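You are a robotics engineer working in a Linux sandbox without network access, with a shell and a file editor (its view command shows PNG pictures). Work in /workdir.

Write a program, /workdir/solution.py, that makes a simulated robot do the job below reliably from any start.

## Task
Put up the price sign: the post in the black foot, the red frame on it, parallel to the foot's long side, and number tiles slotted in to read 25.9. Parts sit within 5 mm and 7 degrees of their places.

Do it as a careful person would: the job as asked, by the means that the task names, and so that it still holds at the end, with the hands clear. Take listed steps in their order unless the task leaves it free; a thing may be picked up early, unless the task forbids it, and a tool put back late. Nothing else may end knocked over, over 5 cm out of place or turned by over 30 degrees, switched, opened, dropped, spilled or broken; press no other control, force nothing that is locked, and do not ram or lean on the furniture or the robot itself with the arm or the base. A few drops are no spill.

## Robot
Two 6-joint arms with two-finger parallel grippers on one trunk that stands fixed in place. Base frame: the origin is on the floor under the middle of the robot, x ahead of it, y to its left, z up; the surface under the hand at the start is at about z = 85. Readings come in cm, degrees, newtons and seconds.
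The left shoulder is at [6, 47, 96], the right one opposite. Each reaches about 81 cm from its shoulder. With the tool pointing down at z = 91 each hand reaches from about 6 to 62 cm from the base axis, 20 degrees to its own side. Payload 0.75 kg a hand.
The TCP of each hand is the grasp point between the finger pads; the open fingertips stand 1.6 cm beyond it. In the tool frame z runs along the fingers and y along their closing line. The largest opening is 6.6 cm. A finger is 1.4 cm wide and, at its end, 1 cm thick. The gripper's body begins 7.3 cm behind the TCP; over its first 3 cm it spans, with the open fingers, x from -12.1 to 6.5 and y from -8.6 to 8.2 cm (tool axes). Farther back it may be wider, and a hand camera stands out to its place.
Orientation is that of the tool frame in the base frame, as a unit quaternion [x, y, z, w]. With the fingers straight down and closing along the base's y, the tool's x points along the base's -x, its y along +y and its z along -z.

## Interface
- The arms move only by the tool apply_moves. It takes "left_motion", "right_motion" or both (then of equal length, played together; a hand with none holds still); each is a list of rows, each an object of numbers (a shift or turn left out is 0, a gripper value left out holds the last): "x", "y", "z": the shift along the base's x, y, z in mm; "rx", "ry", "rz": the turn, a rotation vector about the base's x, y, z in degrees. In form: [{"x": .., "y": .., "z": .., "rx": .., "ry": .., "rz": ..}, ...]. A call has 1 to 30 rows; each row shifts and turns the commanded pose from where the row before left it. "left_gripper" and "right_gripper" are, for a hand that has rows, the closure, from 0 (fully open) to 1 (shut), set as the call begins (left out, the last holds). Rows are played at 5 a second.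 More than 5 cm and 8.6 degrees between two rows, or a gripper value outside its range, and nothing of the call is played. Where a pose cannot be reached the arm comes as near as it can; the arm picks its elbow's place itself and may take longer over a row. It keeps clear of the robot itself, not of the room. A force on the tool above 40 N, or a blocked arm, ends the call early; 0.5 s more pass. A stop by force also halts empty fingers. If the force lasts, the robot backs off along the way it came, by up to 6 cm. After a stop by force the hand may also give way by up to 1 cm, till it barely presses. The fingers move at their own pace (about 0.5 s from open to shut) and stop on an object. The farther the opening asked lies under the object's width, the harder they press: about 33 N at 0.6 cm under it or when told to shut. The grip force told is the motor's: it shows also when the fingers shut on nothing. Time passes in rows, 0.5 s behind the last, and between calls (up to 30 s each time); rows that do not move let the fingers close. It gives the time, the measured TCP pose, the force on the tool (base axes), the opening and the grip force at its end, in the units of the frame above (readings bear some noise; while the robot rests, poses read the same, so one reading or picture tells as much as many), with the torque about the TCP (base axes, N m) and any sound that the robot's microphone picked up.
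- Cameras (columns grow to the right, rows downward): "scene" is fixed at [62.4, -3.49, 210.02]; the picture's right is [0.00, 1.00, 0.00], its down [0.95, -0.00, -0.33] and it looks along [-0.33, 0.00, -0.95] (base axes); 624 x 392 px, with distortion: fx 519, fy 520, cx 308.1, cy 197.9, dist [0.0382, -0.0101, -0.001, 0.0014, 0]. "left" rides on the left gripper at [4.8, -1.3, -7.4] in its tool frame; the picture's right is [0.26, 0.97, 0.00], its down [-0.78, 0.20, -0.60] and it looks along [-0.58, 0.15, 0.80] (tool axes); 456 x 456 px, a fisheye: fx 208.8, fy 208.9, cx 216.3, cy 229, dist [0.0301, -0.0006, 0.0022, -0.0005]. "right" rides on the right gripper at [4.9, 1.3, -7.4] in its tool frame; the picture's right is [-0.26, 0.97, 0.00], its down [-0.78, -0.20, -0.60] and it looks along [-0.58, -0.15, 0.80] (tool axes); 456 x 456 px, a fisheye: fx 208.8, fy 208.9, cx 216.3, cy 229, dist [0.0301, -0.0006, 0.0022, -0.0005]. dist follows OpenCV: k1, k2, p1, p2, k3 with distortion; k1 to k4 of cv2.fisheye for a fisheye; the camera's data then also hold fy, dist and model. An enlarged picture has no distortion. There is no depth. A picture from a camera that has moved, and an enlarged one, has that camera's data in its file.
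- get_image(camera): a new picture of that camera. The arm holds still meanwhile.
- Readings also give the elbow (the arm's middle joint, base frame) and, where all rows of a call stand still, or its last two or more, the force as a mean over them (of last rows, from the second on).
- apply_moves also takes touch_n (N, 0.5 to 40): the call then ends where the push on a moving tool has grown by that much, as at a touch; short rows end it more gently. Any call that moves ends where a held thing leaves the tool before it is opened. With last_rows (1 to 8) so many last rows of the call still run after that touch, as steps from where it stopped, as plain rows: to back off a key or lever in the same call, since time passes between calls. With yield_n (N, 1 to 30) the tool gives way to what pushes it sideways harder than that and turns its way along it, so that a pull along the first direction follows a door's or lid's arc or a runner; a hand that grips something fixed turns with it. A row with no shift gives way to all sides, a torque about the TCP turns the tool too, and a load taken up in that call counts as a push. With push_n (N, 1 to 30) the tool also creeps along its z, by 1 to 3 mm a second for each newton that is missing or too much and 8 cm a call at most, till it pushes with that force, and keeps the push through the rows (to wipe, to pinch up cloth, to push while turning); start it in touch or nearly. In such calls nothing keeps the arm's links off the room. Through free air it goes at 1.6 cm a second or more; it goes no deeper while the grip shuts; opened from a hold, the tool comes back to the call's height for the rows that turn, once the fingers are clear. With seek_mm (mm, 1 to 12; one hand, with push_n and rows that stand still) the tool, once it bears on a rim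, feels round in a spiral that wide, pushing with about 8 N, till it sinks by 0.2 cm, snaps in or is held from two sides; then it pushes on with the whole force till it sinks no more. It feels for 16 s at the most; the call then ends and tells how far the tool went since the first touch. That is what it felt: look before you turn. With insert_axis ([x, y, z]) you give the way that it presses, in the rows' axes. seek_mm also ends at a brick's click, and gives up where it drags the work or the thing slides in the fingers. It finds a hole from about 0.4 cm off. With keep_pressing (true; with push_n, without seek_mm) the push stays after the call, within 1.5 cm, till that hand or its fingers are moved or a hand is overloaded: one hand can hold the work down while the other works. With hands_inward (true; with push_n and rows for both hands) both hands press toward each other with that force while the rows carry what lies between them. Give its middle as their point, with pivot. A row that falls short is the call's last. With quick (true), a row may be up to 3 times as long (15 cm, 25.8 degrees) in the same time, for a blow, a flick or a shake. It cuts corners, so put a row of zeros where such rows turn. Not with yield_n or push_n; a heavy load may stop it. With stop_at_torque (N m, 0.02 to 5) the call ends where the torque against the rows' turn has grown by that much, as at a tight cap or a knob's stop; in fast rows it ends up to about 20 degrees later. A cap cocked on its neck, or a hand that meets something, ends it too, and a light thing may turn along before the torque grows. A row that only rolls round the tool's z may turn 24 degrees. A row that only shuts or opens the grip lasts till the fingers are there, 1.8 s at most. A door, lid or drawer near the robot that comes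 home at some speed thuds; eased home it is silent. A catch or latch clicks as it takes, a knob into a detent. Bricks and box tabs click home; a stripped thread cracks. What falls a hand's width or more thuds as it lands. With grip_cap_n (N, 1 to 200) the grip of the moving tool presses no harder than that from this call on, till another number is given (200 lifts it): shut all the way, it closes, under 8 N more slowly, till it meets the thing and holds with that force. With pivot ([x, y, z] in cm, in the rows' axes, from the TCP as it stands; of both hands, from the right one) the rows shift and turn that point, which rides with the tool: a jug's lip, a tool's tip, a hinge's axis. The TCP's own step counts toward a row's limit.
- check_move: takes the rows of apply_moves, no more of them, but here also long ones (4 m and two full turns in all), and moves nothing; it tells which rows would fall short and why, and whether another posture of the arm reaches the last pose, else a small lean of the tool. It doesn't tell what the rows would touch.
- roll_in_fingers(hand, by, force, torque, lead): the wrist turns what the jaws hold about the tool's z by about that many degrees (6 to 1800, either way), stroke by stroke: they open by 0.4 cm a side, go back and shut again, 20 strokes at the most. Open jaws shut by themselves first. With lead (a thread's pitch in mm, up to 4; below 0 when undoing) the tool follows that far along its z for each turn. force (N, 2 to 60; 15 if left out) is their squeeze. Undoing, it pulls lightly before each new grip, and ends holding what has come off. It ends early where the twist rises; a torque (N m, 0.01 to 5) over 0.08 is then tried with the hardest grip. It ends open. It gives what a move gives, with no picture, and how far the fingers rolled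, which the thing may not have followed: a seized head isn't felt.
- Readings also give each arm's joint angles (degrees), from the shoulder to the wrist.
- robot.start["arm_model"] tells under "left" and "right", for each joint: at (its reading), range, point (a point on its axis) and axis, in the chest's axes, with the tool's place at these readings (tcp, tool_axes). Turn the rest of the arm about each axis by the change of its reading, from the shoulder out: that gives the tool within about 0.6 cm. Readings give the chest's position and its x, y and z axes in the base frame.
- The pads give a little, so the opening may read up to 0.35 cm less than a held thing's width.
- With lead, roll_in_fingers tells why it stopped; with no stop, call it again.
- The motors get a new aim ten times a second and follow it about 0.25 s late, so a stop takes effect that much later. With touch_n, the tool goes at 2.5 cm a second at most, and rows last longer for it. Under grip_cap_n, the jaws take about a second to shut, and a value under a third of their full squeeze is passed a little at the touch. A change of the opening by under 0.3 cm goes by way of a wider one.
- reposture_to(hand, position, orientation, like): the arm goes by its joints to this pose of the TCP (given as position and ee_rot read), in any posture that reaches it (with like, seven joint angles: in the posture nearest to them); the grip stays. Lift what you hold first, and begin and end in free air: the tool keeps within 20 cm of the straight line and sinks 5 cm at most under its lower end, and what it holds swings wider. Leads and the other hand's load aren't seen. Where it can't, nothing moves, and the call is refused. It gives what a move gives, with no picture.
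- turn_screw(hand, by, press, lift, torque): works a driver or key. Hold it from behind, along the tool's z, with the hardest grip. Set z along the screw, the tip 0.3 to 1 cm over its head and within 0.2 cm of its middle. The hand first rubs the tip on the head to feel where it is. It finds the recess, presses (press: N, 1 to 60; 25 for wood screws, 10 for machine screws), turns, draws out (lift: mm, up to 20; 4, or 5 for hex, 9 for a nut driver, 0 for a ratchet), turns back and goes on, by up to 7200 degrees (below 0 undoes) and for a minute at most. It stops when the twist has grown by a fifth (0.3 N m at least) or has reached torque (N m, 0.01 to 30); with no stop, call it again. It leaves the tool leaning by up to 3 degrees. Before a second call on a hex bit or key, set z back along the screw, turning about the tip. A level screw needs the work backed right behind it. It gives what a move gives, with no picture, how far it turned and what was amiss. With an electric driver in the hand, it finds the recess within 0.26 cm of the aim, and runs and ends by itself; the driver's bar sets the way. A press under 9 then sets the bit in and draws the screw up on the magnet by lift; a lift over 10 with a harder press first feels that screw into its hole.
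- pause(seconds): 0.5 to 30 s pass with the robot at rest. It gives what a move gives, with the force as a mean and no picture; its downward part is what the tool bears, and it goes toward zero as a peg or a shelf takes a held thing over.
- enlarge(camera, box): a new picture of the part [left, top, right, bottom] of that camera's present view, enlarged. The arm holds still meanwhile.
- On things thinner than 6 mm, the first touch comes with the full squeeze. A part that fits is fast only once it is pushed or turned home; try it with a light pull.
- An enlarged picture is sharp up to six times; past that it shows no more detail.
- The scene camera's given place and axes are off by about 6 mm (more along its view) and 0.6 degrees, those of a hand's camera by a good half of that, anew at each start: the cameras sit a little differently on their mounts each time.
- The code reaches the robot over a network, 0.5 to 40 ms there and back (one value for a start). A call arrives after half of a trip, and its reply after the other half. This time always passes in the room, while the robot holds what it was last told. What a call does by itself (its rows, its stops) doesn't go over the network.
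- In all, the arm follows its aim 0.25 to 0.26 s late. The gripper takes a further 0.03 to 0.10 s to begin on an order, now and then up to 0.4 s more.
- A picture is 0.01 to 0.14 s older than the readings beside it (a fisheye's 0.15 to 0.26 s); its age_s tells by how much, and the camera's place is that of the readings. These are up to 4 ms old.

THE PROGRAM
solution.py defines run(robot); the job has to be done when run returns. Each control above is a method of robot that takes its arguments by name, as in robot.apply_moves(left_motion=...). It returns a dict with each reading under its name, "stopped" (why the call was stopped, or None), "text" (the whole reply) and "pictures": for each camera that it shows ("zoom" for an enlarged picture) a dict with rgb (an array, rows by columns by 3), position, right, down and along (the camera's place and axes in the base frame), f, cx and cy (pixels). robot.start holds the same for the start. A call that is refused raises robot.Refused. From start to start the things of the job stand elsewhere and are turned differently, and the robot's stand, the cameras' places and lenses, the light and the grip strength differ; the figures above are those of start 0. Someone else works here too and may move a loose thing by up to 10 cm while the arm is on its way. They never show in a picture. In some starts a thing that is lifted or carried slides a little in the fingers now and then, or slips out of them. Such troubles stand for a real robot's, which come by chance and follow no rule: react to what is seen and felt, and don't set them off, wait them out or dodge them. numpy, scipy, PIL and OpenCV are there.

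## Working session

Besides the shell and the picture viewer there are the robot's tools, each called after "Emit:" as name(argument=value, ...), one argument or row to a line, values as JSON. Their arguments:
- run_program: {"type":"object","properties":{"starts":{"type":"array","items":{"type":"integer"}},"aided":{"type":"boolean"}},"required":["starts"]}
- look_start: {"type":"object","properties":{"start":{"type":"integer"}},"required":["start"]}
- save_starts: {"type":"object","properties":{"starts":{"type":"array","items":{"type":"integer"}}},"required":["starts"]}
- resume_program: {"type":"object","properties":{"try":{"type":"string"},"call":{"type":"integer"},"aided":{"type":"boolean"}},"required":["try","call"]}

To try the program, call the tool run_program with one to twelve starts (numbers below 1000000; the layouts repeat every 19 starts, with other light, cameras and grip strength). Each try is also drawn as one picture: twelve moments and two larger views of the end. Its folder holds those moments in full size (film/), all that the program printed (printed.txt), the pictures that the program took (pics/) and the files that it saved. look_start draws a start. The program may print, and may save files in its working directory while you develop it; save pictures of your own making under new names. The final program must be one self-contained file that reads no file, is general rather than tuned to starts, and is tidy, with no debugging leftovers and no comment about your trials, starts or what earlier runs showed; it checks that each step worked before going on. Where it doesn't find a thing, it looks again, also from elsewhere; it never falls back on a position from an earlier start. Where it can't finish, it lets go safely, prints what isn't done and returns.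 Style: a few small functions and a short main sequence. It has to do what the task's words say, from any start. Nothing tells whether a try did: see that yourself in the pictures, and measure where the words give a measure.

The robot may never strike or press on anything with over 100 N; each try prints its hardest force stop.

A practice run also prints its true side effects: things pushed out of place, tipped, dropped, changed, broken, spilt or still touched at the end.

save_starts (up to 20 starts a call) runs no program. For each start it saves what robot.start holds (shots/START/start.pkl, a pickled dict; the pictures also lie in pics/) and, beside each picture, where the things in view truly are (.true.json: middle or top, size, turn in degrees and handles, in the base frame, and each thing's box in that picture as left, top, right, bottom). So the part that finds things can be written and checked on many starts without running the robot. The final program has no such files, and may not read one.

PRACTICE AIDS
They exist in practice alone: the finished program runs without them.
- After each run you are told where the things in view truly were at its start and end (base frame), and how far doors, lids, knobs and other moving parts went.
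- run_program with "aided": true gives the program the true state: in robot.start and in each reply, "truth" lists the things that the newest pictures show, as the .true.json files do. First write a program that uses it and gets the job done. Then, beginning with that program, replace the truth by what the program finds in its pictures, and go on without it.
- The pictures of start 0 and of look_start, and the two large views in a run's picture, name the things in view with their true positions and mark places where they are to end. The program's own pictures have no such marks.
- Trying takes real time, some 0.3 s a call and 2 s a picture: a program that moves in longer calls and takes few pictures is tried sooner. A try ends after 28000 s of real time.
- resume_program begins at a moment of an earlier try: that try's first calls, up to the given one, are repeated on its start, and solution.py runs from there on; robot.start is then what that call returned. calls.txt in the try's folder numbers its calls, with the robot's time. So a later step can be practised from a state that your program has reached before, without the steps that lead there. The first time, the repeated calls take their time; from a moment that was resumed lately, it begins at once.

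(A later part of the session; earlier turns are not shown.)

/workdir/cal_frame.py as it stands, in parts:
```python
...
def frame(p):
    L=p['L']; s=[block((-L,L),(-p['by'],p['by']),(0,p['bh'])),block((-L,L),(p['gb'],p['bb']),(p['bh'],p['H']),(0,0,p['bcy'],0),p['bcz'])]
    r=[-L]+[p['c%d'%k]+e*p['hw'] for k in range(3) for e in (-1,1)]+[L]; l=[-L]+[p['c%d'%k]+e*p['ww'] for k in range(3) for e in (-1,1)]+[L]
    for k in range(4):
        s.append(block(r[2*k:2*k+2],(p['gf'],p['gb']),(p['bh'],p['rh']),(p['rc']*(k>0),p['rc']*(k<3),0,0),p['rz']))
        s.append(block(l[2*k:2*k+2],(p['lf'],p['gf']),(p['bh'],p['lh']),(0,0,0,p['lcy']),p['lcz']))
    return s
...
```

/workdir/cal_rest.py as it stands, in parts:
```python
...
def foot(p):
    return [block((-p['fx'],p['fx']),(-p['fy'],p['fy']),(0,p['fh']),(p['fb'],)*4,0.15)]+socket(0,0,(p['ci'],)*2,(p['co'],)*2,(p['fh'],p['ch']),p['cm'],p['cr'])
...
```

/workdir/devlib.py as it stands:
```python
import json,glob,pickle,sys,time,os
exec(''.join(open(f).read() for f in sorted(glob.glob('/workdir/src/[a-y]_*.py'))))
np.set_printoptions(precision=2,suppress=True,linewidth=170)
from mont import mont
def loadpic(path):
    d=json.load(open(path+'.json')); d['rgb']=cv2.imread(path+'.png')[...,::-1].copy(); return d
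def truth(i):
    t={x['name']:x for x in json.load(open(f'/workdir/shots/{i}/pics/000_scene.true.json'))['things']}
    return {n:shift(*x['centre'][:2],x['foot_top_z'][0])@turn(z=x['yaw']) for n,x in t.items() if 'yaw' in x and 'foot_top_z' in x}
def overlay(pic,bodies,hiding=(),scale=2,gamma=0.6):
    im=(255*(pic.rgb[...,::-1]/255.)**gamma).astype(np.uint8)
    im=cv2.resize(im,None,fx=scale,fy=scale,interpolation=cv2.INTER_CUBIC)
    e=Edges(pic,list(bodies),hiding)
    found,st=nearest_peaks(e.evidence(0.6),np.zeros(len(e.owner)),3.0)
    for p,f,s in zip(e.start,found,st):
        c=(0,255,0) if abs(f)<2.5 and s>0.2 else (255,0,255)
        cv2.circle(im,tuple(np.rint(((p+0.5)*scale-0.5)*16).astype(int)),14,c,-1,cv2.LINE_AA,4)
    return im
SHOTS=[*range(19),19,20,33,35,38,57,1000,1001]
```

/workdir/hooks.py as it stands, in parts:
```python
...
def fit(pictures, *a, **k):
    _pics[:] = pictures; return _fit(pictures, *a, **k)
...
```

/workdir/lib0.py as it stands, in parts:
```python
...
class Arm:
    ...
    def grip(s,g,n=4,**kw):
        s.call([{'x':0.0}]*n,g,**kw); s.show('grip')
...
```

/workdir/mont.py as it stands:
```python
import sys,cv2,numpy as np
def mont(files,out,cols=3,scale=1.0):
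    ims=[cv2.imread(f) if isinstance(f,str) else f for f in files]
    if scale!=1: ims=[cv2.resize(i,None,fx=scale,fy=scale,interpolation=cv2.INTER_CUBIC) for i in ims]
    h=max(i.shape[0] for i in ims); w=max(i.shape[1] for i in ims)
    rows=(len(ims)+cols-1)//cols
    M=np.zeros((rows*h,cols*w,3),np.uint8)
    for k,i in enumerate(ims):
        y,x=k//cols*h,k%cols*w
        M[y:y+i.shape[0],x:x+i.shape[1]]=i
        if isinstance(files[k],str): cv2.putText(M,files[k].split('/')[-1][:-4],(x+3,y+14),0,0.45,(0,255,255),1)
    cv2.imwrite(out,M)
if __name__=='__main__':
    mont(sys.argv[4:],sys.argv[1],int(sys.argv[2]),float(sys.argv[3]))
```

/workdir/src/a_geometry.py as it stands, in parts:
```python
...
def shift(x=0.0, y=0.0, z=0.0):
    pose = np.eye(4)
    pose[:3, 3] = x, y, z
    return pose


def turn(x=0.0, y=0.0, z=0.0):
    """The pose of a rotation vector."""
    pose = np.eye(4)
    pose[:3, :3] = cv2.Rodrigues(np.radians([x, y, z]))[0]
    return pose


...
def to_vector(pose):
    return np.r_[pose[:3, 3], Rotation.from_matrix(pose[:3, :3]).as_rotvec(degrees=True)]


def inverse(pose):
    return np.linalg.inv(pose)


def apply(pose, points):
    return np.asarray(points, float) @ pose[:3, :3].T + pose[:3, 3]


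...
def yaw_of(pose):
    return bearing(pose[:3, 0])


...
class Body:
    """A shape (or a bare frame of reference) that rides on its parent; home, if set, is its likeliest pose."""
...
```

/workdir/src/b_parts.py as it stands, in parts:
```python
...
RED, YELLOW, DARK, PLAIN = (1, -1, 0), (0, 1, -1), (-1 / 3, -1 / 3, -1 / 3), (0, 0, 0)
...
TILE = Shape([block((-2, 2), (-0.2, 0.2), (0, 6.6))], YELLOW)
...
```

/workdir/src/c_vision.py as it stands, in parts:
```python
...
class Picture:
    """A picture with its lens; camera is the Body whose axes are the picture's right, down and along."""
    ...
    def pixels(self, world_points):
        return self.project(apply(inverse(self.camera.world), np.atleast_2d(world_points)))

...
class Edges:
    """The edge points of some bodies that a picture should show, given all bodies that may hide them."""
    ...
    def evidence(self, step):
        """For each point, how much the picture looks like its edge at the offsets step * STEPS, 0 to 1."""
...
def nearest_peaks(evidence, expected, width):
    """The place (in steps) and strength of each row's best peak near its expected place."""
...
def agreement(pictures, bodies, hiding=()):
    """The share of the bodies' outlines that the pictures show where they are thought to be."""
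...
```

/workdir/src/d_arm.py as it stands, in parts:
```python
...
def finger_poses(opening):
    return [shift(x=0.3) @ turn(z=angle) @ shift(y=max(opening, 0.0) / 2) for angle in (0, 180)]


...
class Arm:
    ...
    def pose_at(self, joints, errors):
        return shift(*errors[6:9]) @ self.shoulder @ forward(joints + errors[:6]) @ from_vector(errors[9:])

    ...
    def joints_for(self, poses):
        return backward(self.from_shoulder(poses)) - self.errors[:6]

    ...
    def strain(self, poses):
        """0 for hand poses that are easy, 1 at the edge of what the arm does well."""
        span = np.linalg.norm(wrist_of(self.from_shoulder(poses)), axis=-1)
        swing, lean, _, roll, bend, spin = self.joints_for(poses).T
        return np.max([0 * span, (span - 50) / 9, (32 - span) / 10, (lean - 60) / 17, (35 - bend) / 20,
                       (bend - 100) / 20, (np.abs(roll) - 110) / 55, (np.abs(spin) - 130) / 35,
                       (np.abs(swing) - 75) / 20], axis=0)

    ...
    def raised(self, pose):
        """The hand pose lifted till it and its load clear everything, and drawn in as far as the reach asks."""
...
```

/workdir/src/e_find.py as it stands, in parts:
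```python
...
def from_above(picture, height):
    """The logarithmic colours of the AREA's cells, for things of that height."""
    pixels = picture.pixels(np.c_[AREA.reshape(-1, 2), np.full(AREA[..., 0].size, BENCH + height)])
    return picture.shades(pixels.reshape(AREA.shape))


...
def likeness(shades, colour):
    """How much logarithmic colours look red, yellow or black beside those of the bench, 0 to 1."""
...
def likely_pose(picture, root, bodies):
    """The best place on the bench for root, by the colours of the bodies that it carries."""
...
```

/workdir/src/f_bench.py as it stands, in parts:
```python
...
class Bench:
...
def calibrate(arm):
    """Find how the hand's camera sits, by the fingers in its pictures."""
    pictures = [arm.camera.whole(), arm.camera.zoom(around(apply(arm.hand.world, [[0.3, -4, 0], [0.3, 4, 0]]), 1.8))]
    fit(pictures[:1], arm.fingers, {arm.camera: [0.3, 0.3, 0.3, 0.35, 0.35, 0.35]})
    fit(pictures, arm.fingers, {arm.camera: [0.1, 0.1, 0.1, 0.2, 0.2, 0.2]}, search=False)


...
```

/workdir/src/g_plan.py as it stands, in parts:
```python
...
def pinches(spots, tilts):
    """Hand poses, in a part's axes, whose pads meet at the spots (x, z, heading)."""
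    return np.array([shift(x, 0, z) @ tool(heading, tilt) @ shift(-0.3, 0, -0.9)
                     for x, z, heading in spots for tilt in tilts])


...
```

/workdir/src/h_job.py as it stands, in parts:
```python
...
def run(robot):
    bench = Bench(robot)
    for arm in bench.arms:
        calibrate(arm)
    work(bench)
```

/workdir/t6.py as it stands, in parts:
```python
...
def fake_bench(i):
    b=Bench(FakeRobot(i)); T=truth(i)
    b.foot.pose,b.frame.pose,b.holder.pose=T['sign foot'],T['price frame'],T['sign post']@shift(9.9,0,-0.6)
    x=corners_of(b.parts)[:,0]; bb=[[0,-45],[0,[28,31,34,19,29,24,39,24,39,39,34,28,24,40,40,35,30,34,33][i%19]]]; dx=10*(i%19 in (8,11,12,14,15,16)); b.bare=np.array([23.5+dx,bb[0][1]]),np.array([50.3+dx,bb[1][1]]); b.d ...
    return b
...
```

```bash
cd /workdir; cut -c1-200 runs/024_start4/log.txt | tail -n +3; cut -c1-200 runs/024_start14/log.txt
```

```text
[10 9s] survey ('foot', [35.1, -0.6], 163) ('frame', [35.1, 18.6], 20) ('holder', [34.3, -25.0], -63) [[ 22.40 -37.63]
 [ 48.80  29.60]]
[12 20s]   see left aside 1 tilt 30 dist 16 strain 0.00
[15 21s] look left foot o03 hand [-0.09 -1.57  0.39 -0.20 -1.76  0.29] sd [1.1, 1.5, 0.8, 2.6, 2.3, 3.8] ['0.86', '0.90']
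[18 33s]   see right aside 0 tilt 30 dist 22 strain 0.00
[21 34s] look right foot o04 hand [ 0.47  0.74  0.62  4.50  1.63 -1.75] sd [1.1, 1.5, 0.8, 2.8, 2.3, 3.6] ['0.67', '0.92']
[24 45s]   see left aside 0 tilt 35 dist 17 strain 0.00
[27 46s] look left frame o05 hand [-0.11 -0.77 -0.41 -0.52  0.11  0.43] sd [0.5, 0.5, 0.4, 0.9, 1.1, 0.9] ['0.65', '0.67']
[27 46s] yen 0.00
[30 51s] look left frame o06 hand [-0.07 -0.74 -0.53 -0.58 -0.23  0.46] sd [0.5, 0.5, 0.4, 0.9, 1.1, 0.9] ['0.90', '0.98']
[33 61s]   see right aside 1 tilt 35 dist 16 strain 0.34
[36 62s] look right holder o07 hand [-0.11 -0.57 -0.39 -0.75 -0.33  0.10] sd [0.4, 0.4, 0.4, 0.8, 0.8, 0.8] ['0.88', '0.93']
[37 67s] PLAN 0 [('foot', [-4.0, -2.0], 13)] 7s
[37 67s] GRASP foot left [0.00 0.00 2.80] heading 90 tilt 30 strain 0.14
[38 76s]   opening left 4.90 -> 4.92
[42 84s] look left foot o08 hand [-0.06 -0.06  0.39 -0.29 -0.74  0.17] sd [0.4, 0.4, 0.4, 0.8, 0.8, 0.8] ['0.46', '1.00']
[43 89s]   down left calls 1 [ 0.26  0.15 -0.33] 0.32
[46 90s] look left foot o09 hand [-0.05 -0.00  0.11 -0.41 -0.64  0.09] sd [0.4, 0.4, 0.4, 0.8, 0.8, 0.7] ['0.59', '0.87']
[47 96s]   down left calls 1 [-0.03  0.09  0.04] 0.09
[48 97s]   opening left 0.00 -> 2.79
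[50 104s]   step [-1.83 -1.42  0.03 -0.30  0.71  1.75] F [12.8, -6.3, -5.3]
[51 106s]   opening left 5.70 -> 5.68
[58 116s] survey ('foot', [33.5, -1.3], 177) ('frame', [35.1, 18.6], 20) ('holder', [34.3, -25.0], -63) [[ 22.40 -37.63]
 [ 48.80  29.60]]
[58 116s] PLAN 0 [] 0s
[58 116s] GRASP post right [0.00 0.00 9.60] heading 90 tilt 30 strain 0.00
[59 122s]   opening right 3.80 -> 3.8
[63 127s] look right holder o10 hand [ 0.33 -0.15 -0.12 -0.23  0.44 -0.17] sd [0.4, 0.4, 0.4, 0.8, 0.8, 0.8] ['0.92', '0.97']
[64 133s]   down right calls 1 [-0.24 -0.05 -0.10] 0.25
[67 134s] look right holder o11 hand [ 0.28 -0.24 -0.18 -0.12  0.25  0.12] sd [0.4, 0.4, 0.4, 0.8, 0.8, 0.7] ['0.92', '0.97']
[68 139s]   down right calls 1 [-0.02  0.01  0.13] 0.05
[69 141s]   opening right 0.00 -> 1.48
[73 156s]   see left aside 1 tilt 40 dist 26 strain 0.78
[78 157s] load post o12 off [-0.68 -0.29  2.97 -0.81  2.70  0.94] grip [ 0.06 -0.00  0.09 -0.56  0.35 -0.03] true-est [0.07 0.02 0.04] yaw 0 tilts 3 0
[78 157s]      hands [ 0.17  0.08 -0.10 -0.48 -0.16 -0.10] [ 0.11 -0.11 -0.00 -1.48  0.28  0.36] 0.99/0.96 1.00/0.92 0.57/0.85 0.97/0.88
[82 171s]   down right calls 4 [-0.03  0.02 -0.03] 0.04
[87 172s] load post o13 off [-0.07 -0.04  1.95 -0.19  0.35 -0.09] grip [ 0.08 -0.00  0.08 -0.46  0.28  0.24] true-est [ 0.06 -0.02 -0.05] yaw 0 tilts 0 0
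[87 172s]      hands [ 0.16  0.05 -0.11 -0.49 -0.17 -0.01] [ 0.14 -0.20 -0.01 -1.52  0.22  0.25] 0.96/0.96 1.00/1.00 0.57/0.87 0.78/0.71
[89 179s]   down right calls 2 [ 0.00  0.01 -0.02] 0.02
[94 180s] load post o14 off [ 0.02  0.01  0.60  0.33 -0.43  0.09] grip [ 0.08  0.00  0.06 -0.55  0.36  0.15] true-est [-0.02 -0.02 -0.00] yaw 1 tilts 1 0
[94 180s]      hands [ 0.22  0.10 -0.07 -0.16 -0.28 -0.12] [ 0.16 -0.25  0.10 -1.57  0.15  0.27] 0.98/0.96 0.98/0.77 0.58/0.92 0.77/0.72
[100 200s]   down right calls 6 [ 0.04 -0.02 -0.00] 0.05
[101 202s]   step [-0.02  0.04  1.82  0.32 -0.21  0.26] F [0.0, -0.6, 2.5]
[102 204s]   step [-0.05  0.05  0.77  0.18 -0.22  0.56] F [1.0, -0.5, 3.7]
[103 206s]   step [-0.02  0.09 -0.07  0.58 -0.34  0.10] F [1.2, -0.5, 7.4]
[104 208s]   step [ 0.07  0.57 -0.10  1.64 -0.57  0.11] F [0.4, -0.4, 13.0]
[106 211s]   opening right 3.10 -> 3.06
[112 214s] confirm post o15 0.82/0.80 0.99/0.97 0.57/0.82 0.87/0.71 true-est [0.00 0.00 0.00] yaw 0 tilts 0 0 lean 
[112 214s] GRASP frame left [3.66 0.00 6.30] heading -180 tilt 40 strain 0.35
[114 224s]   opening left 3.35 -> 3.38
[119 236s] look left frame o16 hand [-0.02 -0.28 -0.10 -0.21  0.25  0.24] sd [0.4, 0.4, 0.4, 0.7, 0.8, 0.7] ['0.80', '1.00']
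[124 252s]   down left calls 5 [ 0.01 -0.13  0.11] 0.14
[127 253s] look left frame o17 hand [-0.16 -0.16 -0.01 -0.19  0.31  0.14] sd [0.4, 0.4, 0.4, 0.8, 0.8, 0.7] ['0.87', '0.98']
[130 264s]   down left calls 3 [-0.01 -0.03  0.06] 0.04
[131 266s]   opening left 0.00 -> 1.08
[136 281s]   see right aside 30 tilt 60 dist 21 strain 0.34
[141 282s] load frame o18 off [  0.39  -0.59   0.40 -13.35   5.64 -73.72] grip [ 0.03  0.03 -0.01  1.07 -0.03 -0.24] true-est [ 0.06  0.00 -0.24] yaw 1 tilts 14 0
[141 282s]      hands [-0.07  0.14 -0.18 -0.26  0.73  0.02] [ 0.15  0.01 -0.40 -0.14  0.61  0.19] 0.84/0.91 0.86/0.82 0.85/0.80 0.99/0.99
[143 294s] TROUBLE something is in the way of the left hand
[143 294s] END
[2 0s] mount left [ 0.31  0.20 -0.23 -0.20 -0.02  0.03] ['0.94', '0.93'] o01
[4 0s] mount right [ 0.04  0.31 -0.56 -0.32 -0.30  0.65] ['0.98', '0.96'] o02
[9 9s] survey ('foot', [0.0, 0.0], 0) ('frame', [0.0, 0.0], 0) ('holder', [45.3, -14.9], -105) 0
[9 9s] TROUBLE the foot is not found
[9 9s] END
```

View /workdir/runs/024_start4/film.png

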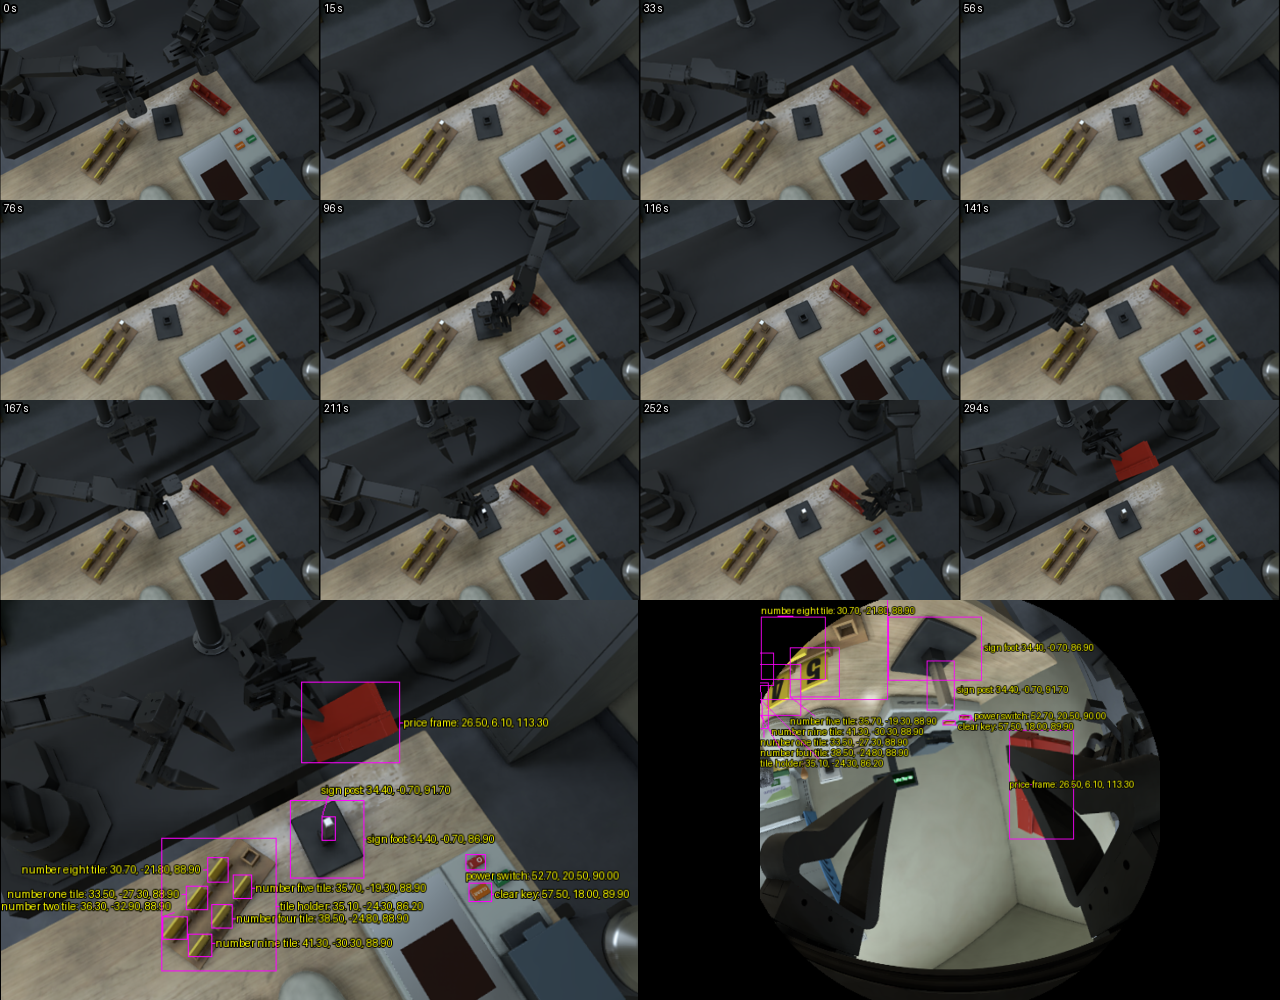

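```bash
cd /workdir && python - <<'E'
import pickle,json
s=pickle.load(open('shots/4/start.pkl','rb'))
for j in s['arm_model']['left']['joints'] if isinstance(s['arm_model']['left'],dict) and 'joints' in s['arm_model']['left'] else [s['arm_model']['left']]: print(j)
E
sed -n 112,143p runs/024_start4/calls.txt | tr '\n' ';'
```

```text
{'at': [59.83, 11.26, 0.0, 68.62, -0.03, 101.38, 59.54], 'range': [[-175.0, 175.0], [-104.0, 70.0], [0.0, 0.0], [2.0, 178.0], [-175.0, 175.0], [-105.0, 126.0], [-175.0, 175.0]], 'point': [[6.0, 47.0, -4.8], [6.0, 47.0, 0.0], [6.0, 47.0, 0.0], [11.88, 36.89, 28.26], [21.78, 19.86, 31.77], [26.73, 11.35, 33.53], [26.61, 11.56, 23.06]], 'axis': [[0.0, 0.0, -1.0], [0.8645, 0.5026, 0.0], [0.0, 0.0, 0.0], [0.8645, 0.5026, 0.0], [-0.4948, 0.8511, -0.1757], [0.8645, 0.5027, 0.0005], [0.0106, -0.0193, 0.9998]], 'slides': [False, False, False, False, False, False, False], 'tcp': [26.52, 11.74, 13.56], 'tool_axes': [[-0.9999, 0.004, 0.0099], [0.0041, 0.9998, 0.0192], [-0.0098, 0.0193, -0.9998]]}
112 215.5 s enlarge;113 223.1 s apply_moves;114 224.4 s apply_moves;115 230.3 s apply_moves;116 234.4 s apply_moves;117 235.5 s pause;118 235.5 s get_image;119 236.1 s enlarge;120 241.2 s apply_moves;121 242.5 s apply_moves;122 246.5 s apply_moves;123 247.8 s apply_moves;124 251.8 s apply_moves;125 252.8 s pause;126 252.9 s get_image;127 253.7 s enlarge;128 258.4 s apply_moves;129 260.4 s apply_moves;130 264.4 s apply_moves;131 265.7 s apply_moves;132 268.3 s apply_moves;133 271.1 s apply_moves;134 274.6 s apply_moves;135 276.3 s apply_moves;136 281.1 s apply_moves;137 282.2 s pause;138 282.2 s get_image;139 282.6 s get_image;140 283.5 s enlarge;141 283.5 s enlarge;142 287.5 s apply_moves;143 294.1 s apply_moves;
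```

```bash
cd /workdir && cat > t8.py <<'E'
from t6 import *
b=fake_bench(4); a=b.arms[0]
b.foot.pose=shift(33.5,-1.3,85)@turn(z=177); b.frame.pose=shift(35.1,18.6,85)@turn(z=20)
g=pinches([(3.66,6.3,180)],[40])[0]
start=shift(z=3.5)@b.frame.pose@g
a.model.pose=start; a.held=b.frame; b.frame.parent,b.frame.pose=a.grip,inverse(g)
goal=b.foot.pose@shift(z=1.2+8.65+2.35+3.5)@g
s=a.joints_for(a.raised(start)); e=a.joints_for(a.raised(goal))
print(a.joints_for(start))
way=[a.raised(a.pose_at(j,a.errors)) for j in np.linspace(s,e,int(np.abs(e-s).max()/5)+2)]
for w in way[::3]+[goal]: print(a.joints_for(w),w[:3,3],a.strain(w).round(2))
E
python t8.py; python - <<'E'
import pickle
s=pickle.load(open('/workdir/shots/4/start.pkl','rb')); print(s['text'][:1500]); print(s['left_joint angles'])
E
```

```text
[-26.73  43.81  59.82 -28.89 104.35 133.08]
[-26.73  39.55  30.12 -39.63 132.79 111.51] [ 36.44  21.19 114.68] 1.64
[-30.94  36.12  30.12 -34.79 132.56  94.24] [ 34.25  20.26 116.27] 1.63
[-35.16  32.6   30.12 -29.32 132.8   77.82] [ 32.05  19.86 117.92] 1.64
[-39.38  29.28  30.12 -23.1  133.14  62.52] [ 30.07  19.84 119.43] 1.66
[-43.59  26.52  30.12 -16.1  133.11  48.45] [ 28.56  19.93 120.63] 1.66
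[-47.81  24.68  30.12  -8.49 132.17  35.44] [ 27.72  19.78 121.36] 1.61
[-52.03  24.02  30.12  -0.68 129.9   22.96] [ 27.61  19.02 121.56] 1.49
[-56.25  24.29  30.12   6.88 126.46  10.37] [ 27.94  17.64 121.43] 1.32
[-60.46  25.72  30.12  13.92 121.69  -2.82] [ 28.63  15.37 120.83] 1.08
[-64.68  28.26  30.12  20.38 115.79 -16.97] [ 29.4   12.2  119.73] 0.94
[-68.9   31.62  30.12  26.44 109.21 -32.14] [ 29.93   8.36 118.24] 0.94
[-73.11  35.47  30.12  32.38 102.46 -48.26] [ 29.94   4.15 116.5 ] 0.94
[-77.33  39.55  30.12  38.48  95.93 -65.19] [ 29.28  -0.12 114.68] 0.94
[-77.33  37.83  46.33  38.44  84.56 -74.19] [ 29.5   -1.09 107.88] 0.63
t: 0.0
left_position: [26.52, 11.75, 109.54]
left_ee_rot: [0.002, 1.0, 0.01, -0.005]
left_force: [-0.3, -0.2, 0.2]
left_moment: [-0.02, 0.02, 0.02]
left_gripper_width: 6.58
left_grip_force: 0.1
left_joint angles: [59.8, 11.3, 0.0, 68.6, 0.0, 101.4, 59.5]
left_elbow: [11.85, 36.76, 124.16]
right_position: [26.69, -11.04, 106.2]
right_ee_rot: [-0.002, 1.0, -0.009, -0.006]
right_force: [-0.7, 0.0, -0.9]
right_moment: [0.03, -0.01, 0.0]
right_gripper_width: 6.59
right_grip_force: 0.2
right_joint angles: [60.0, 11.9, 0.0, 74.2, 0.1, 95.2, 59.7]
right_elbow: [12.12, -36.5, 124.16]
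chest position: [-0.01, -0.01, 95.99]
chest axes: [[1.0, 0.0, 0.0], [0.0, 1.0, 0.0], [0.0, 0.0, 1.0]]
[59.8, 11.3, 0.0, 68.6, 0.0, 101.4, 59.5]
```

```bash
cd /workdir && ls runs/024_start14/pics | grep png; cat > t9.py <<'E'
from t6 import *
b=fake_bench(14); T=truth(14)
d='runs/024_start14/pics/'
fs=sorted(f[:-4] for f in glob.glob(d+'*.png'))
w=Picture(loadpic([f for f in fs if 'scene' in f][-1]),b.scene); z=Picture(loadpic(fs[-1]),b.scene)
g=likely_pose(w,b.foot,[b.foot]); print(g[:3,3],yaw_of(g))
b.foot.pose=g; ims=[overlay(z,[b.foot],b.parts,1)]
fit([z],[b.foot],{b.foot:[1,1,0,0,0,4],b.scene:[0,0,1,0,0,0]},b.parts); print(b.foot.pose[:3,3],yaw_of(b.foot.pose),agreement([z],[b.foot],b.parts))
ims.append(overlay(z,[b.foot],b.parts,1))
L=likeness(from_above(w,1.0),DARK); L=cv2.resize((L*255).astype(np.uint8),(624,392))
cv2.imwrite('tmp/a.png',np.vstack([np.hstack([w.rgb[...,::-1],np.dstack([L]*3)]),np.hstack([cv2.resize(i,(624,624*i.shape[0]//i.shape[1])) for i in ims])]))
E
python t9.py
```

```text
000_left.png
000_right.png
000_scene.png
001_left.png
002_zoom.png
003_right.png
004_zoom.png
008_scene.png
009_zoom.png
010_zoom.png
[49.6 10.  85. ] 156.0
[49.34  9.78 85.  ] 154.33726171075628 0.01652892561983471
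```

View /workdir/tmp/a.png

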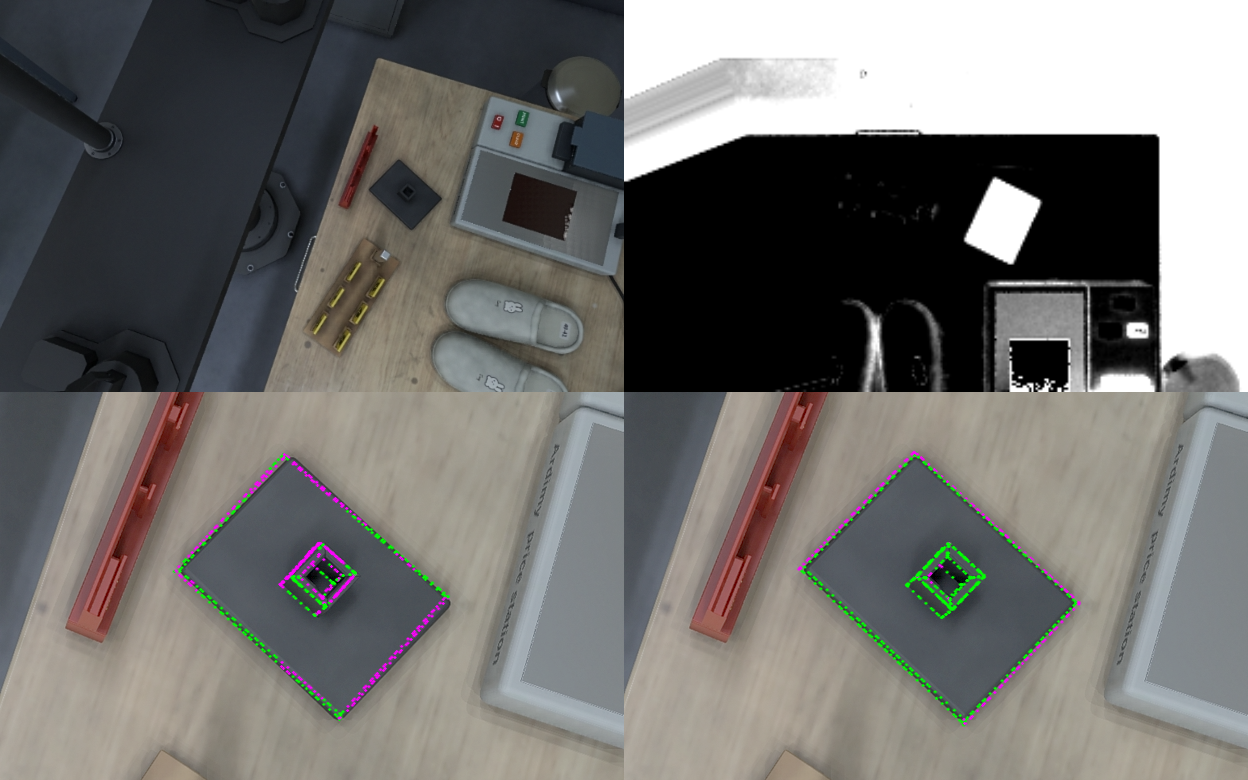

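```bash
cd /workdir && cat >> t9.py <<'E'
im=overlay(z,[b.foot],b.parts,5); raw=cv2.resize(z.rgb[...,::-1],None,fx=5,fy=5,interpolation=cv2.INTER_CUBIC)
p=(z.pixels(apply(b.foot.world,[[6.4,4.9,1],[-6.4,-4.9,1],[6.4,-4.9,1],[-6.4,4.9,1]]))*5).astype(int)
cv2.imwrite('tmp/a.png',np.vstack([np.hstack([i[y-150:y+150,x-150:x+150] for x,y in p]) for i in (im,raw)]))
e=Edges(z,[b.foot],b.parts); f,s=nearest_peaks(e.evidence(0.6),np.zeros(len(e.owner)),3.0); print(f[e.outline].round(1)[::4],s[e.outline].round(1)[::4],z.focal, b.scene.pose[:3,3])
E
python t9.py
```

```text
[49.6 10.  85. ] 156.0
[49.34  9.78 85.  ] 154.33726171075628 0.01652892561983471
[ 1.   2.7  2.8  3.   3.   3.2  3.3  3.4  3.5 -5.4 -2.7 -2.7 -2.7 -2.6 -2.6 -2.7 -2.6 -2.7 -2.6 -2.6  2.2 -4.6 -4.5 -4.3 -4.2 -4.2 -4.  -4.2 -3.9 -4.5  2.9] [0.2 0.7 0.7 0.8 0.7 0.7 0.7 0.7 0.7 0.5 0.7 0.7 0.8 0.7 0.7 0.8 0.8 0.8 0.8 0.8 0.3 0.8 0.8 0.8 0.8 0.8 0.8 0.8 0.8 0.8 0.3] [1529.6 1529.6] [ 35.11 -13.45 173.34]
```

View /workdir/tmp/a.png

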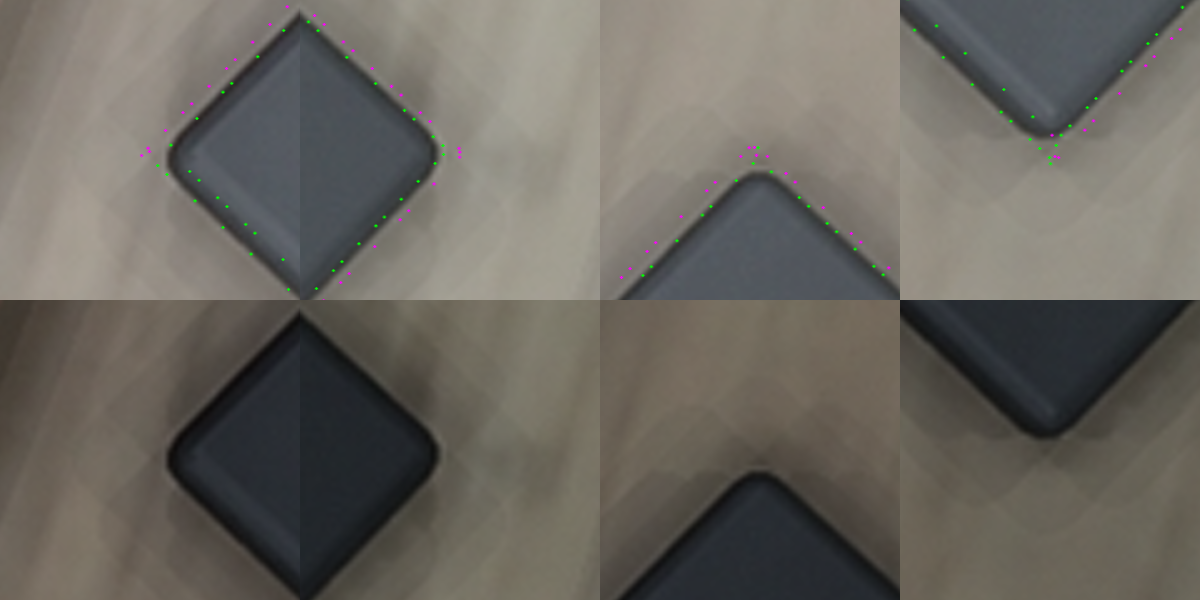

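```bash
cd /workdir && cut -c1-190 runs/024_start2/log.txt | awk '/GRASP tile/{n++} n>=2' | grep -v "opening\|look right"
```

```text
[192 364s] GRASP tile right [0.60 0.00 5.70] heading -180 tilt 40 strain 0.00
[199 388s]   down right calls 1 [-0.38 -0.09  0.04] 0.40
[203 394s]   down right calls 1 [-0.04 -0.04 -0.06] 0.06
[208 409s]   see left aside 1 tilt 60 dist 16 strain 0.67
[213 410s] load tile o27 off [ 0.22 -0.20  3.32 -1.16 -2.07  1.15] grip [-0.15  0.00 -0.12 -0.44  0.16 -0.09] true-est [ 0.04  0.24 -0.10] yaw -0 tilts 4 2
[213 410s]      hands [ 0.03  0.02 -0.29 -0.03  0.68  0.46] [ 0.17 -0.08 -0.27 -0.71 -0.67 -0.36] 0.85/0.31 0.85/0.58 0.74/0.37 0.79/0.77
[215 418s]   down right calls 2 [ 0.13 -0.09 -0.61] 0.24
[220 419s] load tile o28 off [-1.88  0.20  1.71  0.28  9.60 -0.39] grip [ -0.71  -0.00   0.08   0.47 -10.46  -0.08] true-est [ 1.43  0.10 -0.44] yaw 0 tilts 2 2
[220 419s]      hands [ 0.02 -0.22 -0.10 -0.68  0.75  0.39] [-0.01 -0.39 -0.25 -1.02 -0.68 -0.18] 0.84/0.41 0.83/0.19 0.67/0.24 0.79/0.05
[222 428s]   down right calls 2 [0.09 0.09 0.08] 0.13
[227 429s] load tile o29 off [ 0.48 -0.07  0.46 -1.11 -8.34  0.52] grip [-0.95  0.00  0.16 -0.75 -2.03  0.15] true-est [1.36 0.17 0.17] yaw -1 tilts 12 2
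[227 429s]      hands [ 0.10 -0.22  0.23 -0.48  0.69  0.23] [ 0.02 -0.33 -0.25 -0.62 -0.75  0.11] 0.83/0.39 0.85/0.46 0.64/0.26 0.89/0.21
[229 438s]   down right calls 2 [-0.01 -0.22  0.11] 0.22
[234 439s] load tile o30 off [ 0.40 -0.05  0.85  0.01 -1.37 -0.11] grip [-0.95  0.00  0.34 -1.04 -0.41  0.13] true-est [ 1.26  0.19 -0.06] yaw -1 tilts 3 2
[234 439s]      hands [ 0.03 -0.22  0.02 -0.71  0.58  0.38] [ 0.05 -0.29 -0.25 -0.50 -0.77  0.07] 0.85/0.36 0.84/0.29 0.38/0.14 0.93/0.21
[236 447s]   down right calls 2 [-0.04  0.04 -0.15] 0.07
[237 450s]   step [-0.09  0.03  4.74  0.76  0.87  0.06] F [7.4, 7.1, 6.0]
[241 458s]   down right calls 2 [-0.01  0.13 -0.04] 0.13
[246 459s] load tile o31 off [ 0.42  0.32  1.99  2.07  0.40 -1.04] grip [-0.80 -0.01  0.20  1.32  0.19 -0.88] true-est [ 0.79  0.07 -0.12] yaw 0 tilts 2 2
[246 459s]      hands [ 0.10 -0.19 -0.09 -0.45  0.63  0.38] [ 0.01 -0.32 -0.12 -0.74 -0.55 -0.18] 0.88/0.26 0.82/0.20 0.60/0.28 0.81/0.18
[248 467s]   down right calls 2 [ 0.02 -0.04 -0.01] 0.04
[253 468s] load tile o32 off [-0.07 -0.10  0.72 -0.60 -0.43 -0.62] grip [-0.74  0.00  0.04  1.17 -0.19  0.19] true-est [ 0.81  0.07 -0.12] yaw 1 tilts 3 2
[253 468s]      hands [ 0.07 -0.25  0.06 -0.56  0.62  0.26] [ 0.06 -0.26 -0.20 -0.14 -0.71  0.44] 0.89/0.56 0.82/0.37 0.64/0.25 0.88/0.18
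[255 477s]   down right calls 2 [ 0.03 -0.04 -0.09] 0.06
[256 479s]   step [-0.02 -0.00  4.40  0.23  0.52  0.00] F [8.2, 7.9, 5.2]
[257 481s]   step [-0.04 -0.07  4.35  1.01  1.64  0.04] F [4.5, 4.5, 9.0]
[263 495s]   down right calls 4 [-0.01  0.06 -0.06] 0.06
[268 496s] load tile o33 off [ 0.26 -0.15  2.02 -0.66 -0.94  0.93] grip [-0.53  0.01  0.07  0.04  0.36  0.23] true-est [ 0.51  0.14 -0.22] yaw 1 tilts 2 1
[268 496s]      hands [ 0.01 -0.09 -0.20 -0.36  0.71  0.32] [ 0.06 -0.29 -0.17 -0.72 -0.57 -0.40] 0.87/0.24 0.81/0.16 0.68/0.31 0.78/0.25
[270 504s]   down right calls 2 [-0.05 -0.17  0.04] 0.18
[275 505s] load tile o34 off [-0.40 -0.02  0.72  0.04  3.14  0.14] grip [-0.65 -0.00  0.26  0.09 -3.04 -0.12] true-est [ 0.82  0.15 -0.20] yaw 1 tilts 1 1
[275 505s]      hands [ 0.11 -0.18 -0.24 -0.70  0.37  0.17] [ 0.07 -0.30 -0.24 -0.54 -0.66 -0.24] 0.87/0.34 0.85/0.32 0.60/0.47 0.87/0.17
[277 514s]   down right calls 2 [ 0.03  0.12 -0.06] 0.12
[282 515s] load tile o35 off [-0.35 -0.03  0.60 -0.10 -0.45  0.13] grip [-0.84  0.00  0.32  0.16 -2.64  0.11] true-est [ 1.08  0.13 -0.07] yaw 1 tilts 4 1
[282 515s]      hands [ 0.11 -0.23 -0.11 -0.67  0.55  0.35] [ 0.07 -0.26 -0.25 -0.38 -0.69 -0.07] 0.88/0.40 0.85/0.47 0.64/0.36 0.86/0.21
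[284 523s]   down right calls 2 [0.01 0.05 0.00] 0.05
[285 525s]   step [-0.16  0.11  4.81  0.78  1.28 -0.27] F [7.2, 7.1, 6.6]
[286 527s]   step [-0.30  0.06  4.78  1.46  2.49 -0.26] F [5.7, 4.5, 10.2]
[290 536s]   down right calls 2 [0.11 0.19 0.21] 0.23
[295 537s] load tile o36 off [ 0.61  0.25  2.13  0.80 -0.64 -0.10] grip [-0.68 -0.01  0.19  1.19 -0.16 -0.70] true-est [ 0.88  0.05 -0.10] yaw 0 tilts 4 3
[295 537s]      hands [-0.01 -0.14 -0.03 -0.49  0.86  0.29] [ 0.09 -0.45 -0.14 -0.88 -0.61 -0.04] 0.87/0.52 0.84/0.27 0.71/0.25 0.87/0.21
[297 545s]   down right calls 2 [-0.05 -0.12 -0.15] 0.14
[302 546s] load tile o37 off [ 0.24 -0.11  0.58 -0.35 -0.04 -0.12] grip [-0.61 -0.00 -0.15  0.81 -0.28 -0.07] true-est [ 0.79  0.16 -0.12] yaw 0 tilts 3 3
[302 546s]      hands [ 0.10 -0.12  0.14 -0.39  0.58  0.04] [ 0.12 -0.36 -0.17 -0.28 -0.65  0.50] 0.88/0.52 0.83/0.21 0.59/0.31 0.75/0.20
[304 554s]   down right calls 2 [-0.03  0.02  0.05] 0.04
[305 556s]   step [-0.06 -0.18  4.38  0.23  0.56 -0.18] F [7.9, 8.6, 6.3]
[306 558s]   step [-0.07 -0.24  4.31  0.96  1.52 -0.32] F [4.9, 3.7, 8.0]
[312 573s]   down right calls 4 [ 0.07 -0.02 -0.00] 0.08
[317 574s] load tile o38 off [-0.29  0.20  2.09  0.74 -2.11 -0.08] grip [-0.45 -0.02 -0.32  1.40 -0.06 -0.69] true-est [ 0.59  0.07 -0.05] yaw 0 tilts 3 0
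[317 574s]      hands [ 0.00 -0.16  0.20 -0.48  0.85  0.31] [ 0.14 -0.31 -0.32 -0.38 -0.71  0.03] 0.88/0.47 0.84/0.26 0.69/0.47 0.83/0.22
[319 582s]   down right calls 2 [-0.12 -0.12 -0.09] 0.17
[324 583s] load tile o39 off [-0.34 -0.14  0.64 -0.28 -0.40  0.23] grip [-0.71 -0.01  0.05  1.32 -0.22 -0.53] true-est [ 1.00  0.02 -0.00] yaw -0 tilts 1 0
[324 583s]      hands [-0.09 -0.14  0.09 -0.44  0.99  0.14] [ 0.16 -0.38 -0.34 -0.51 -0.77  0.08] 0.89/0.53 0.83/0.47 0.67/0.33 0.89/0.39
[326 592s]   down right calls 2 [ 0.02 -0.03  0.08] 0.05
[331 593s] load tile o40 off [-0.39 -0.05  0.77 -0.41  2.11 -0.37] grip [-0.89 -0.01  0.28  0.92 -2.20 -0.32] true-est [ 1.31  0.01 -0.03] yaw 0 tilts 1 0
[331 593s]      hands [-0.05 -0.17  0.04 -0.58  0.84  0.19] [ 0.10 -0.35 -0.28 -0.48 -0.65  0.03] 0.88/0.50 0.84/0.34 0.68/0.51 0.86/0.33
[333 601s]   down right calls 2 [0.01 0.06 0.03] 0.06
[334 603s]   step [ 0.04 -0.01  4.41  0.28  0.40  0.62] F [8.9, 8.7, 4.5]
[335 606s]   step [ 0.02 -0.01  4.36  1.17  1.50  0.46] F [5.7, 5.0, 9.1]
[339 614s]   down right calls 2 [0.07 0.19 0.13] 0.21
[344 615s] load tile o41 off [ 0.53 -0.20  2.17 -1.86 -2.05  0.50] grip [-0.57  0.00 -0.07 -0.77 -0.08  0.37] true-est [ 0.76  0.19 -0.03] yaw 0 tilts 3 0
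[344 615s]      hands [-0.05 -0.10  0.08 -0.27  0.83  0.34] [ 0.15 -0.38 -0.19 -0.78 -0.71 -0.24] 0.90/0.35 0.82/0.19 0.68/0.30 0.94/0.20
[346 624s]   down right calls 2 [ 0.01 -0.19  0.10] 0.19
[351 625s] load tile o42 off [-0.37 -0.04  0.76 -0.10  1.28 -0.16] grip [-0.83  0.00  0.34 -0.86 -1.13  0.67] true-est [ 1.26  0.19 -0.03] yaw 1 tilts 1 0
[351 625s]      hands [-0.07 -0.18 -0.02 -0.62  0.81  0.26] [ 0.07 -0.36 -0.26 -0.63 -0.57 -0.19] 0.87/0.36 0.85/0.40 0.56/0.27 0.86/0.25
[353 633s]   down right calls 2 [ 0.03  0.01 -0.10] 0.05
[358 634s] load tile o43 off [-0.79  0.02  0.68  0.21  3.70  0.11] grip [-1.12  0.01  0.37 -0.75 -4.82  0.76] true-est [ 1.82  0.16 -0.04] yaw 1 tilts 2 0
[358 634s]      hands [-0.04 -0.19  0.18 -0.50  0.73  0.34] [ 0.07 -0.31 -0.24 -0.45 -0.61 -0.07] 0.88/0.30 0.86/0.37 0.58/0.24 0.88/0.17
[364 654s]   down right calls 6 [-0.03 -0.00 -0.06] 0.04
[365 656s]   step [-0.23 -0.01  4.86  0.49  0.87 -0.42] F [6.8, 5.7, 6.4]
[367 659s] TROUBLE the tile does not go in
[367 659s] END
```

```bash
cd /workdir && ls runs/024_start2/o27* && grep "load tile o2[0-6]\|hands" runs/024_start2/log.txt | sed -n 7,14p | cut -c1-200
```

```text
runs/024_start2/o27_tile.jpg
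[156 302s] load tile o21 off [ 0.56  0.33  3.55 -1.28 -1.24  0.32] grip [-0.04 -0.01 -0.23  1.56 -0.25 -1.09] true-est [ 0.00  0.12 -0.49] yaw 1 tilts 3 0
[156 302s]      hands [-0.16  0.02 -0.42  0.02  0.80  0.31] [-0.11 -0.11 -0.14 -0.21 -0.44  0.03] 0.85/0.60 0.92/0.69 0.90/0.46 0.90/0.62
[163 311s] load tile o22 off [ 0.06  0.15  1.12  0.07 -1.12  0.40] grip [ 0.15 -0.01 -0.28  1.46  0.09 -1.31] true-est [-0.04  0.11  0.02] yaw 1 tilts 2 0
[163 311s]      hands [-0.03 -0.02 -0.15 -0.40  0.84  0.53] [-0.15 -0.26 -0.20  0.05 -0.64  0.22] 0.83/0.64 0.88/0.80 0.78/0.47 1.00/0.73
[170 320s] load tile o23 off [ 0.02 -0.09  0.80 -0.49  0.11 -0.23] grip [ 0.03 -0.01 -0.29  1.51  0.62 -0.78] true-est [-0.04  0.03 -0.06] yaw 0 tilts 2 0
[170 320s]      hands [ 0.03 -0.05 -0.11 -0.40  0.37  0.54] [-0.15 -0.30 -0.24  0.16 -0.73  0.01] 0.77/0.59 0.88/0.81 0.80/0.29 0.96/0.73
[213 410s]      hands [ 0.03  0.02 -0.29 -0.03  0.68  0.46] [ 0.17 -0.08 -0.27 -0.71 -0.67 -0.36] 0.85/0.31 0.85/0.58 0.74/0.37 0.79/0.77
[220 419s]      hands [ 0.02 -0.22 -0.10 -0.68  0.75  0.39] [-0.01 -0.39 -0.25 -1.02 -0.68 -0.18] 0.84/0.41 0.83/0.19 0.67/0.24 0.79/0.05
```

View /workdir/runs/024_start2/o27_tile.jpg

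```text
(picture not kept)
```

```bash
cd /workdir && cat > t10.py <<'E'
from devlib import *
class R:
    def __init__(s,run):
        s.d=f'runs/{run}/pics/'; s.start=pickle.load(open('shots/%s/start.pkl'%run.split('start')[1],'rb')); s.files={int(os.path.basename(f)[:3]):f[:-4] for f in glob.glob(s.d+'*.png')}; s.n=0
    def get_image(s,camera): s.n+=1; return {'pictures':{camera:loadpic(s.files[s.n])}}
    def enlarge(s,camera,box): s.n+=1; return {'pictures':{'zoom':loadpic(s.files[s.n])}}
if __name__=='__main__':
  r=R(sys.argv[1]); b=Bench(r)
  for a in b.arms: calibrate(a)
  a=b.arms[1]; ims=[]
  for spec in sys.argv[2:]:
    n,tilt=map(int,spec.split(':'))
    g=pinches([(0.6,5.7,180)],[tilt])[0]; t=Body('tile',TILE,a.grip,inverse(g)); a.grip.pose=a.grip.home=np.eye(4)
    for f,p in zip(a.fingers,finger_poses(0.29)): f.pose=p
    pics=[Picture(loadpic(r.files[k]),a.camera) for k in (n-2,n-1)]
    print(r.files[n-2],r.files[n-1])
    for pri in ([0.2,0.015,0.2,0.6,2,0.5],[0.2,0.02,0.2,3,2,0.5],[0.2,0.15,0.2,0.5,2,0.5],[0.2,0.1,0.2,3,2,2]):
        a.grip.pose=np.eye(4)
        fit(pics[:1],[t],{a.grip:pri},a.bodies); fit(pics,[t],{a.grip:pri},a.bodies,search=False)
        print(pri,to_vector(a.grip.pose),['%.2f'%agreement([p],[t],a.bodies) for p in pics])
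        ims.append(cv2.resize(overlay(pics[1],[t]+a.fingers,a.bodies,2)[200:,300:650],None,fx=1,fy=1))
  cv2.imwrite('tmp/a.png',np.vstack([np.hstack(ims[i:i+4]) for i in range(0,len(ims),4)]))
E
ls runs/024_start2/pics | grep png | sed -n 68,90p | tr '\n' ' '; python t10.py 024_start2 213:40 170:50
```

```text
193_left.png 194_right.png 195_zoom.png 196_zoom.png 200_left.png 201_right.png 202_zoom.png 203_zoom.png 225_right.png 226_left.png 227_zoom.png 228_zoom.png 233_right.png 234_zoom.png 238_right.png 239_zoom.png 248_left.png 249_right.png 250_zoom.png 251_zoom.png 255_left.png 256_right.png 257_zoom.png Traceback (most recent call last):
  File "/workdir/t10.py", line 15, in <module>
    pics=[Picture(loadpic(r.files[k]),a.camera) for k in (n-2,n-1)]
                          ~~~~~~~^^^
KeyError: 211
```

```bash
cd /workdir && ls runs/024_start2/pics | grep png | sed 's/.png//; s/_zoom/z/; s/_left/L/; s/_right/R/; s/_scene/S/' | tr '\n' ' '; grep -n "get_image\|enlarge" runs/024_start2/calls.txt | sed -n 60,80p | tr '\n' ';'
```

```text
000L 000R 000S 001L 002z 003R 004z 008S 009z 010z 011z 017L 018z 025R 026z 033L 034z 041R 042z 049R 050z 054R 055z 066L 067R 068z 069z 077L 078R 080z 081z 086L 087R 088z 089z 104R 105L 106z 107z 113L 114z 118L 119z 129R 130L 131z 132z 136R 137L 139z 140z 144R 145L 146z 147z 160L 161R 162z 163z 170R 171z 175R 176z 185L 186R 187z 188z 193L 194R 195z 196z 200L 201R 202z 203z 225R 226L 227z 228z 233R 234z 238R 239z 248L 249R 250z 251z 255L 256R 257z 258z 262L 263R 264z 265z 270L 271R 272z 273z 283L 284R 285z 286z 290L 291R 292z 293z 306L 307R 308z 309z 313L 314R 315z 316z 321L 322R 323z 324z 335L 336R 337z 338z 342L 343R 344z 345z 358L 359R 360z 361z 365L 366R 367z 368z 372L 373R 374z 375z 386L 387R 388z 389z 393L 394R 395z 396z 401L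 402R 403z 404z 145:145 280.5 s enlarge;153:153 301.8 s get_image;154:154 302.5 s get_image;155:155 303.0 s enlarge;156:156 303.1 s enlarge;160:160 310.9 s get_image;161:161 311.5 s get_image;162:162 312.0 s enlarge;163:163 312.1 s enlarge;167:167 320.1 s get_image;168:168 320.8 s get_image;169:169 321.4 s enlarge;170:170 321.4 s enlarge;189:189 363.5 s get_image;190:190 366.7 s get_image;191:191 367.4 s enlarge;192:192 367.4 s enlarge;197:197 380.1 s get_image;198:198 382.8 s enlarge;201:201 388.9 s get_image;202:202 389.4 s enlarge;
```

```bash
cd /workdir && sed -i 's/for k in (n-2,n-1)\]/for k in (n,n+1)]/; s/    print(r.files\[n-2\],r.files\[n-1\])//' t10.py && python t10.py 024_start2 249:40 201:50
```

```text
[0.2, 0.015, 0.2, 0.6, 2, 0.5] [-0.12  0.    0.08  0.05 -0.08  0.04] ['0.36', '0.27']
[0.2, 0.02, 0.2, 3, 2, 0.5] [ 0.12 -0.01 -0.1   2.56  1.42 -0.3 ] ['0.53', '0.34']
[0.2, 0.15, 0.2, 0.5, 2, 0.5] [-0.07  0.37  0.01 -0.09 -0.97  0.43] ['0.61', '0.39']
[0.2, 0.1, 0.2, 3, 2, 2] [-0.07  0.02  0.01 -1.69 -1.    3.52] ['0.67', '0.48']
[0.2, 0.015, 0.2, 0.6, 2, 0.5] [-0.06 -0.01 -0.2   1.36  0.51 -0.68] ['0.58', '0.24']
[0.2, 0.02, 0.2, 3, 2, 0.5] [-0.01  0.    0.01  2.85  0.01  0.01] ['0.50', '0.44']
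[0.2, 0.15, 0.2, 0.5, 2, 0.5] [ 0.06 -0.28  0.05 -0.44  0.45 -0.41] ['0.93', '0.86']
[0.2, 0.1, 0.2, 3, 2, 2] [-0.01 -0.05 -0.02  2.    0.07 -0.17] ['0.62', '0.30']
```

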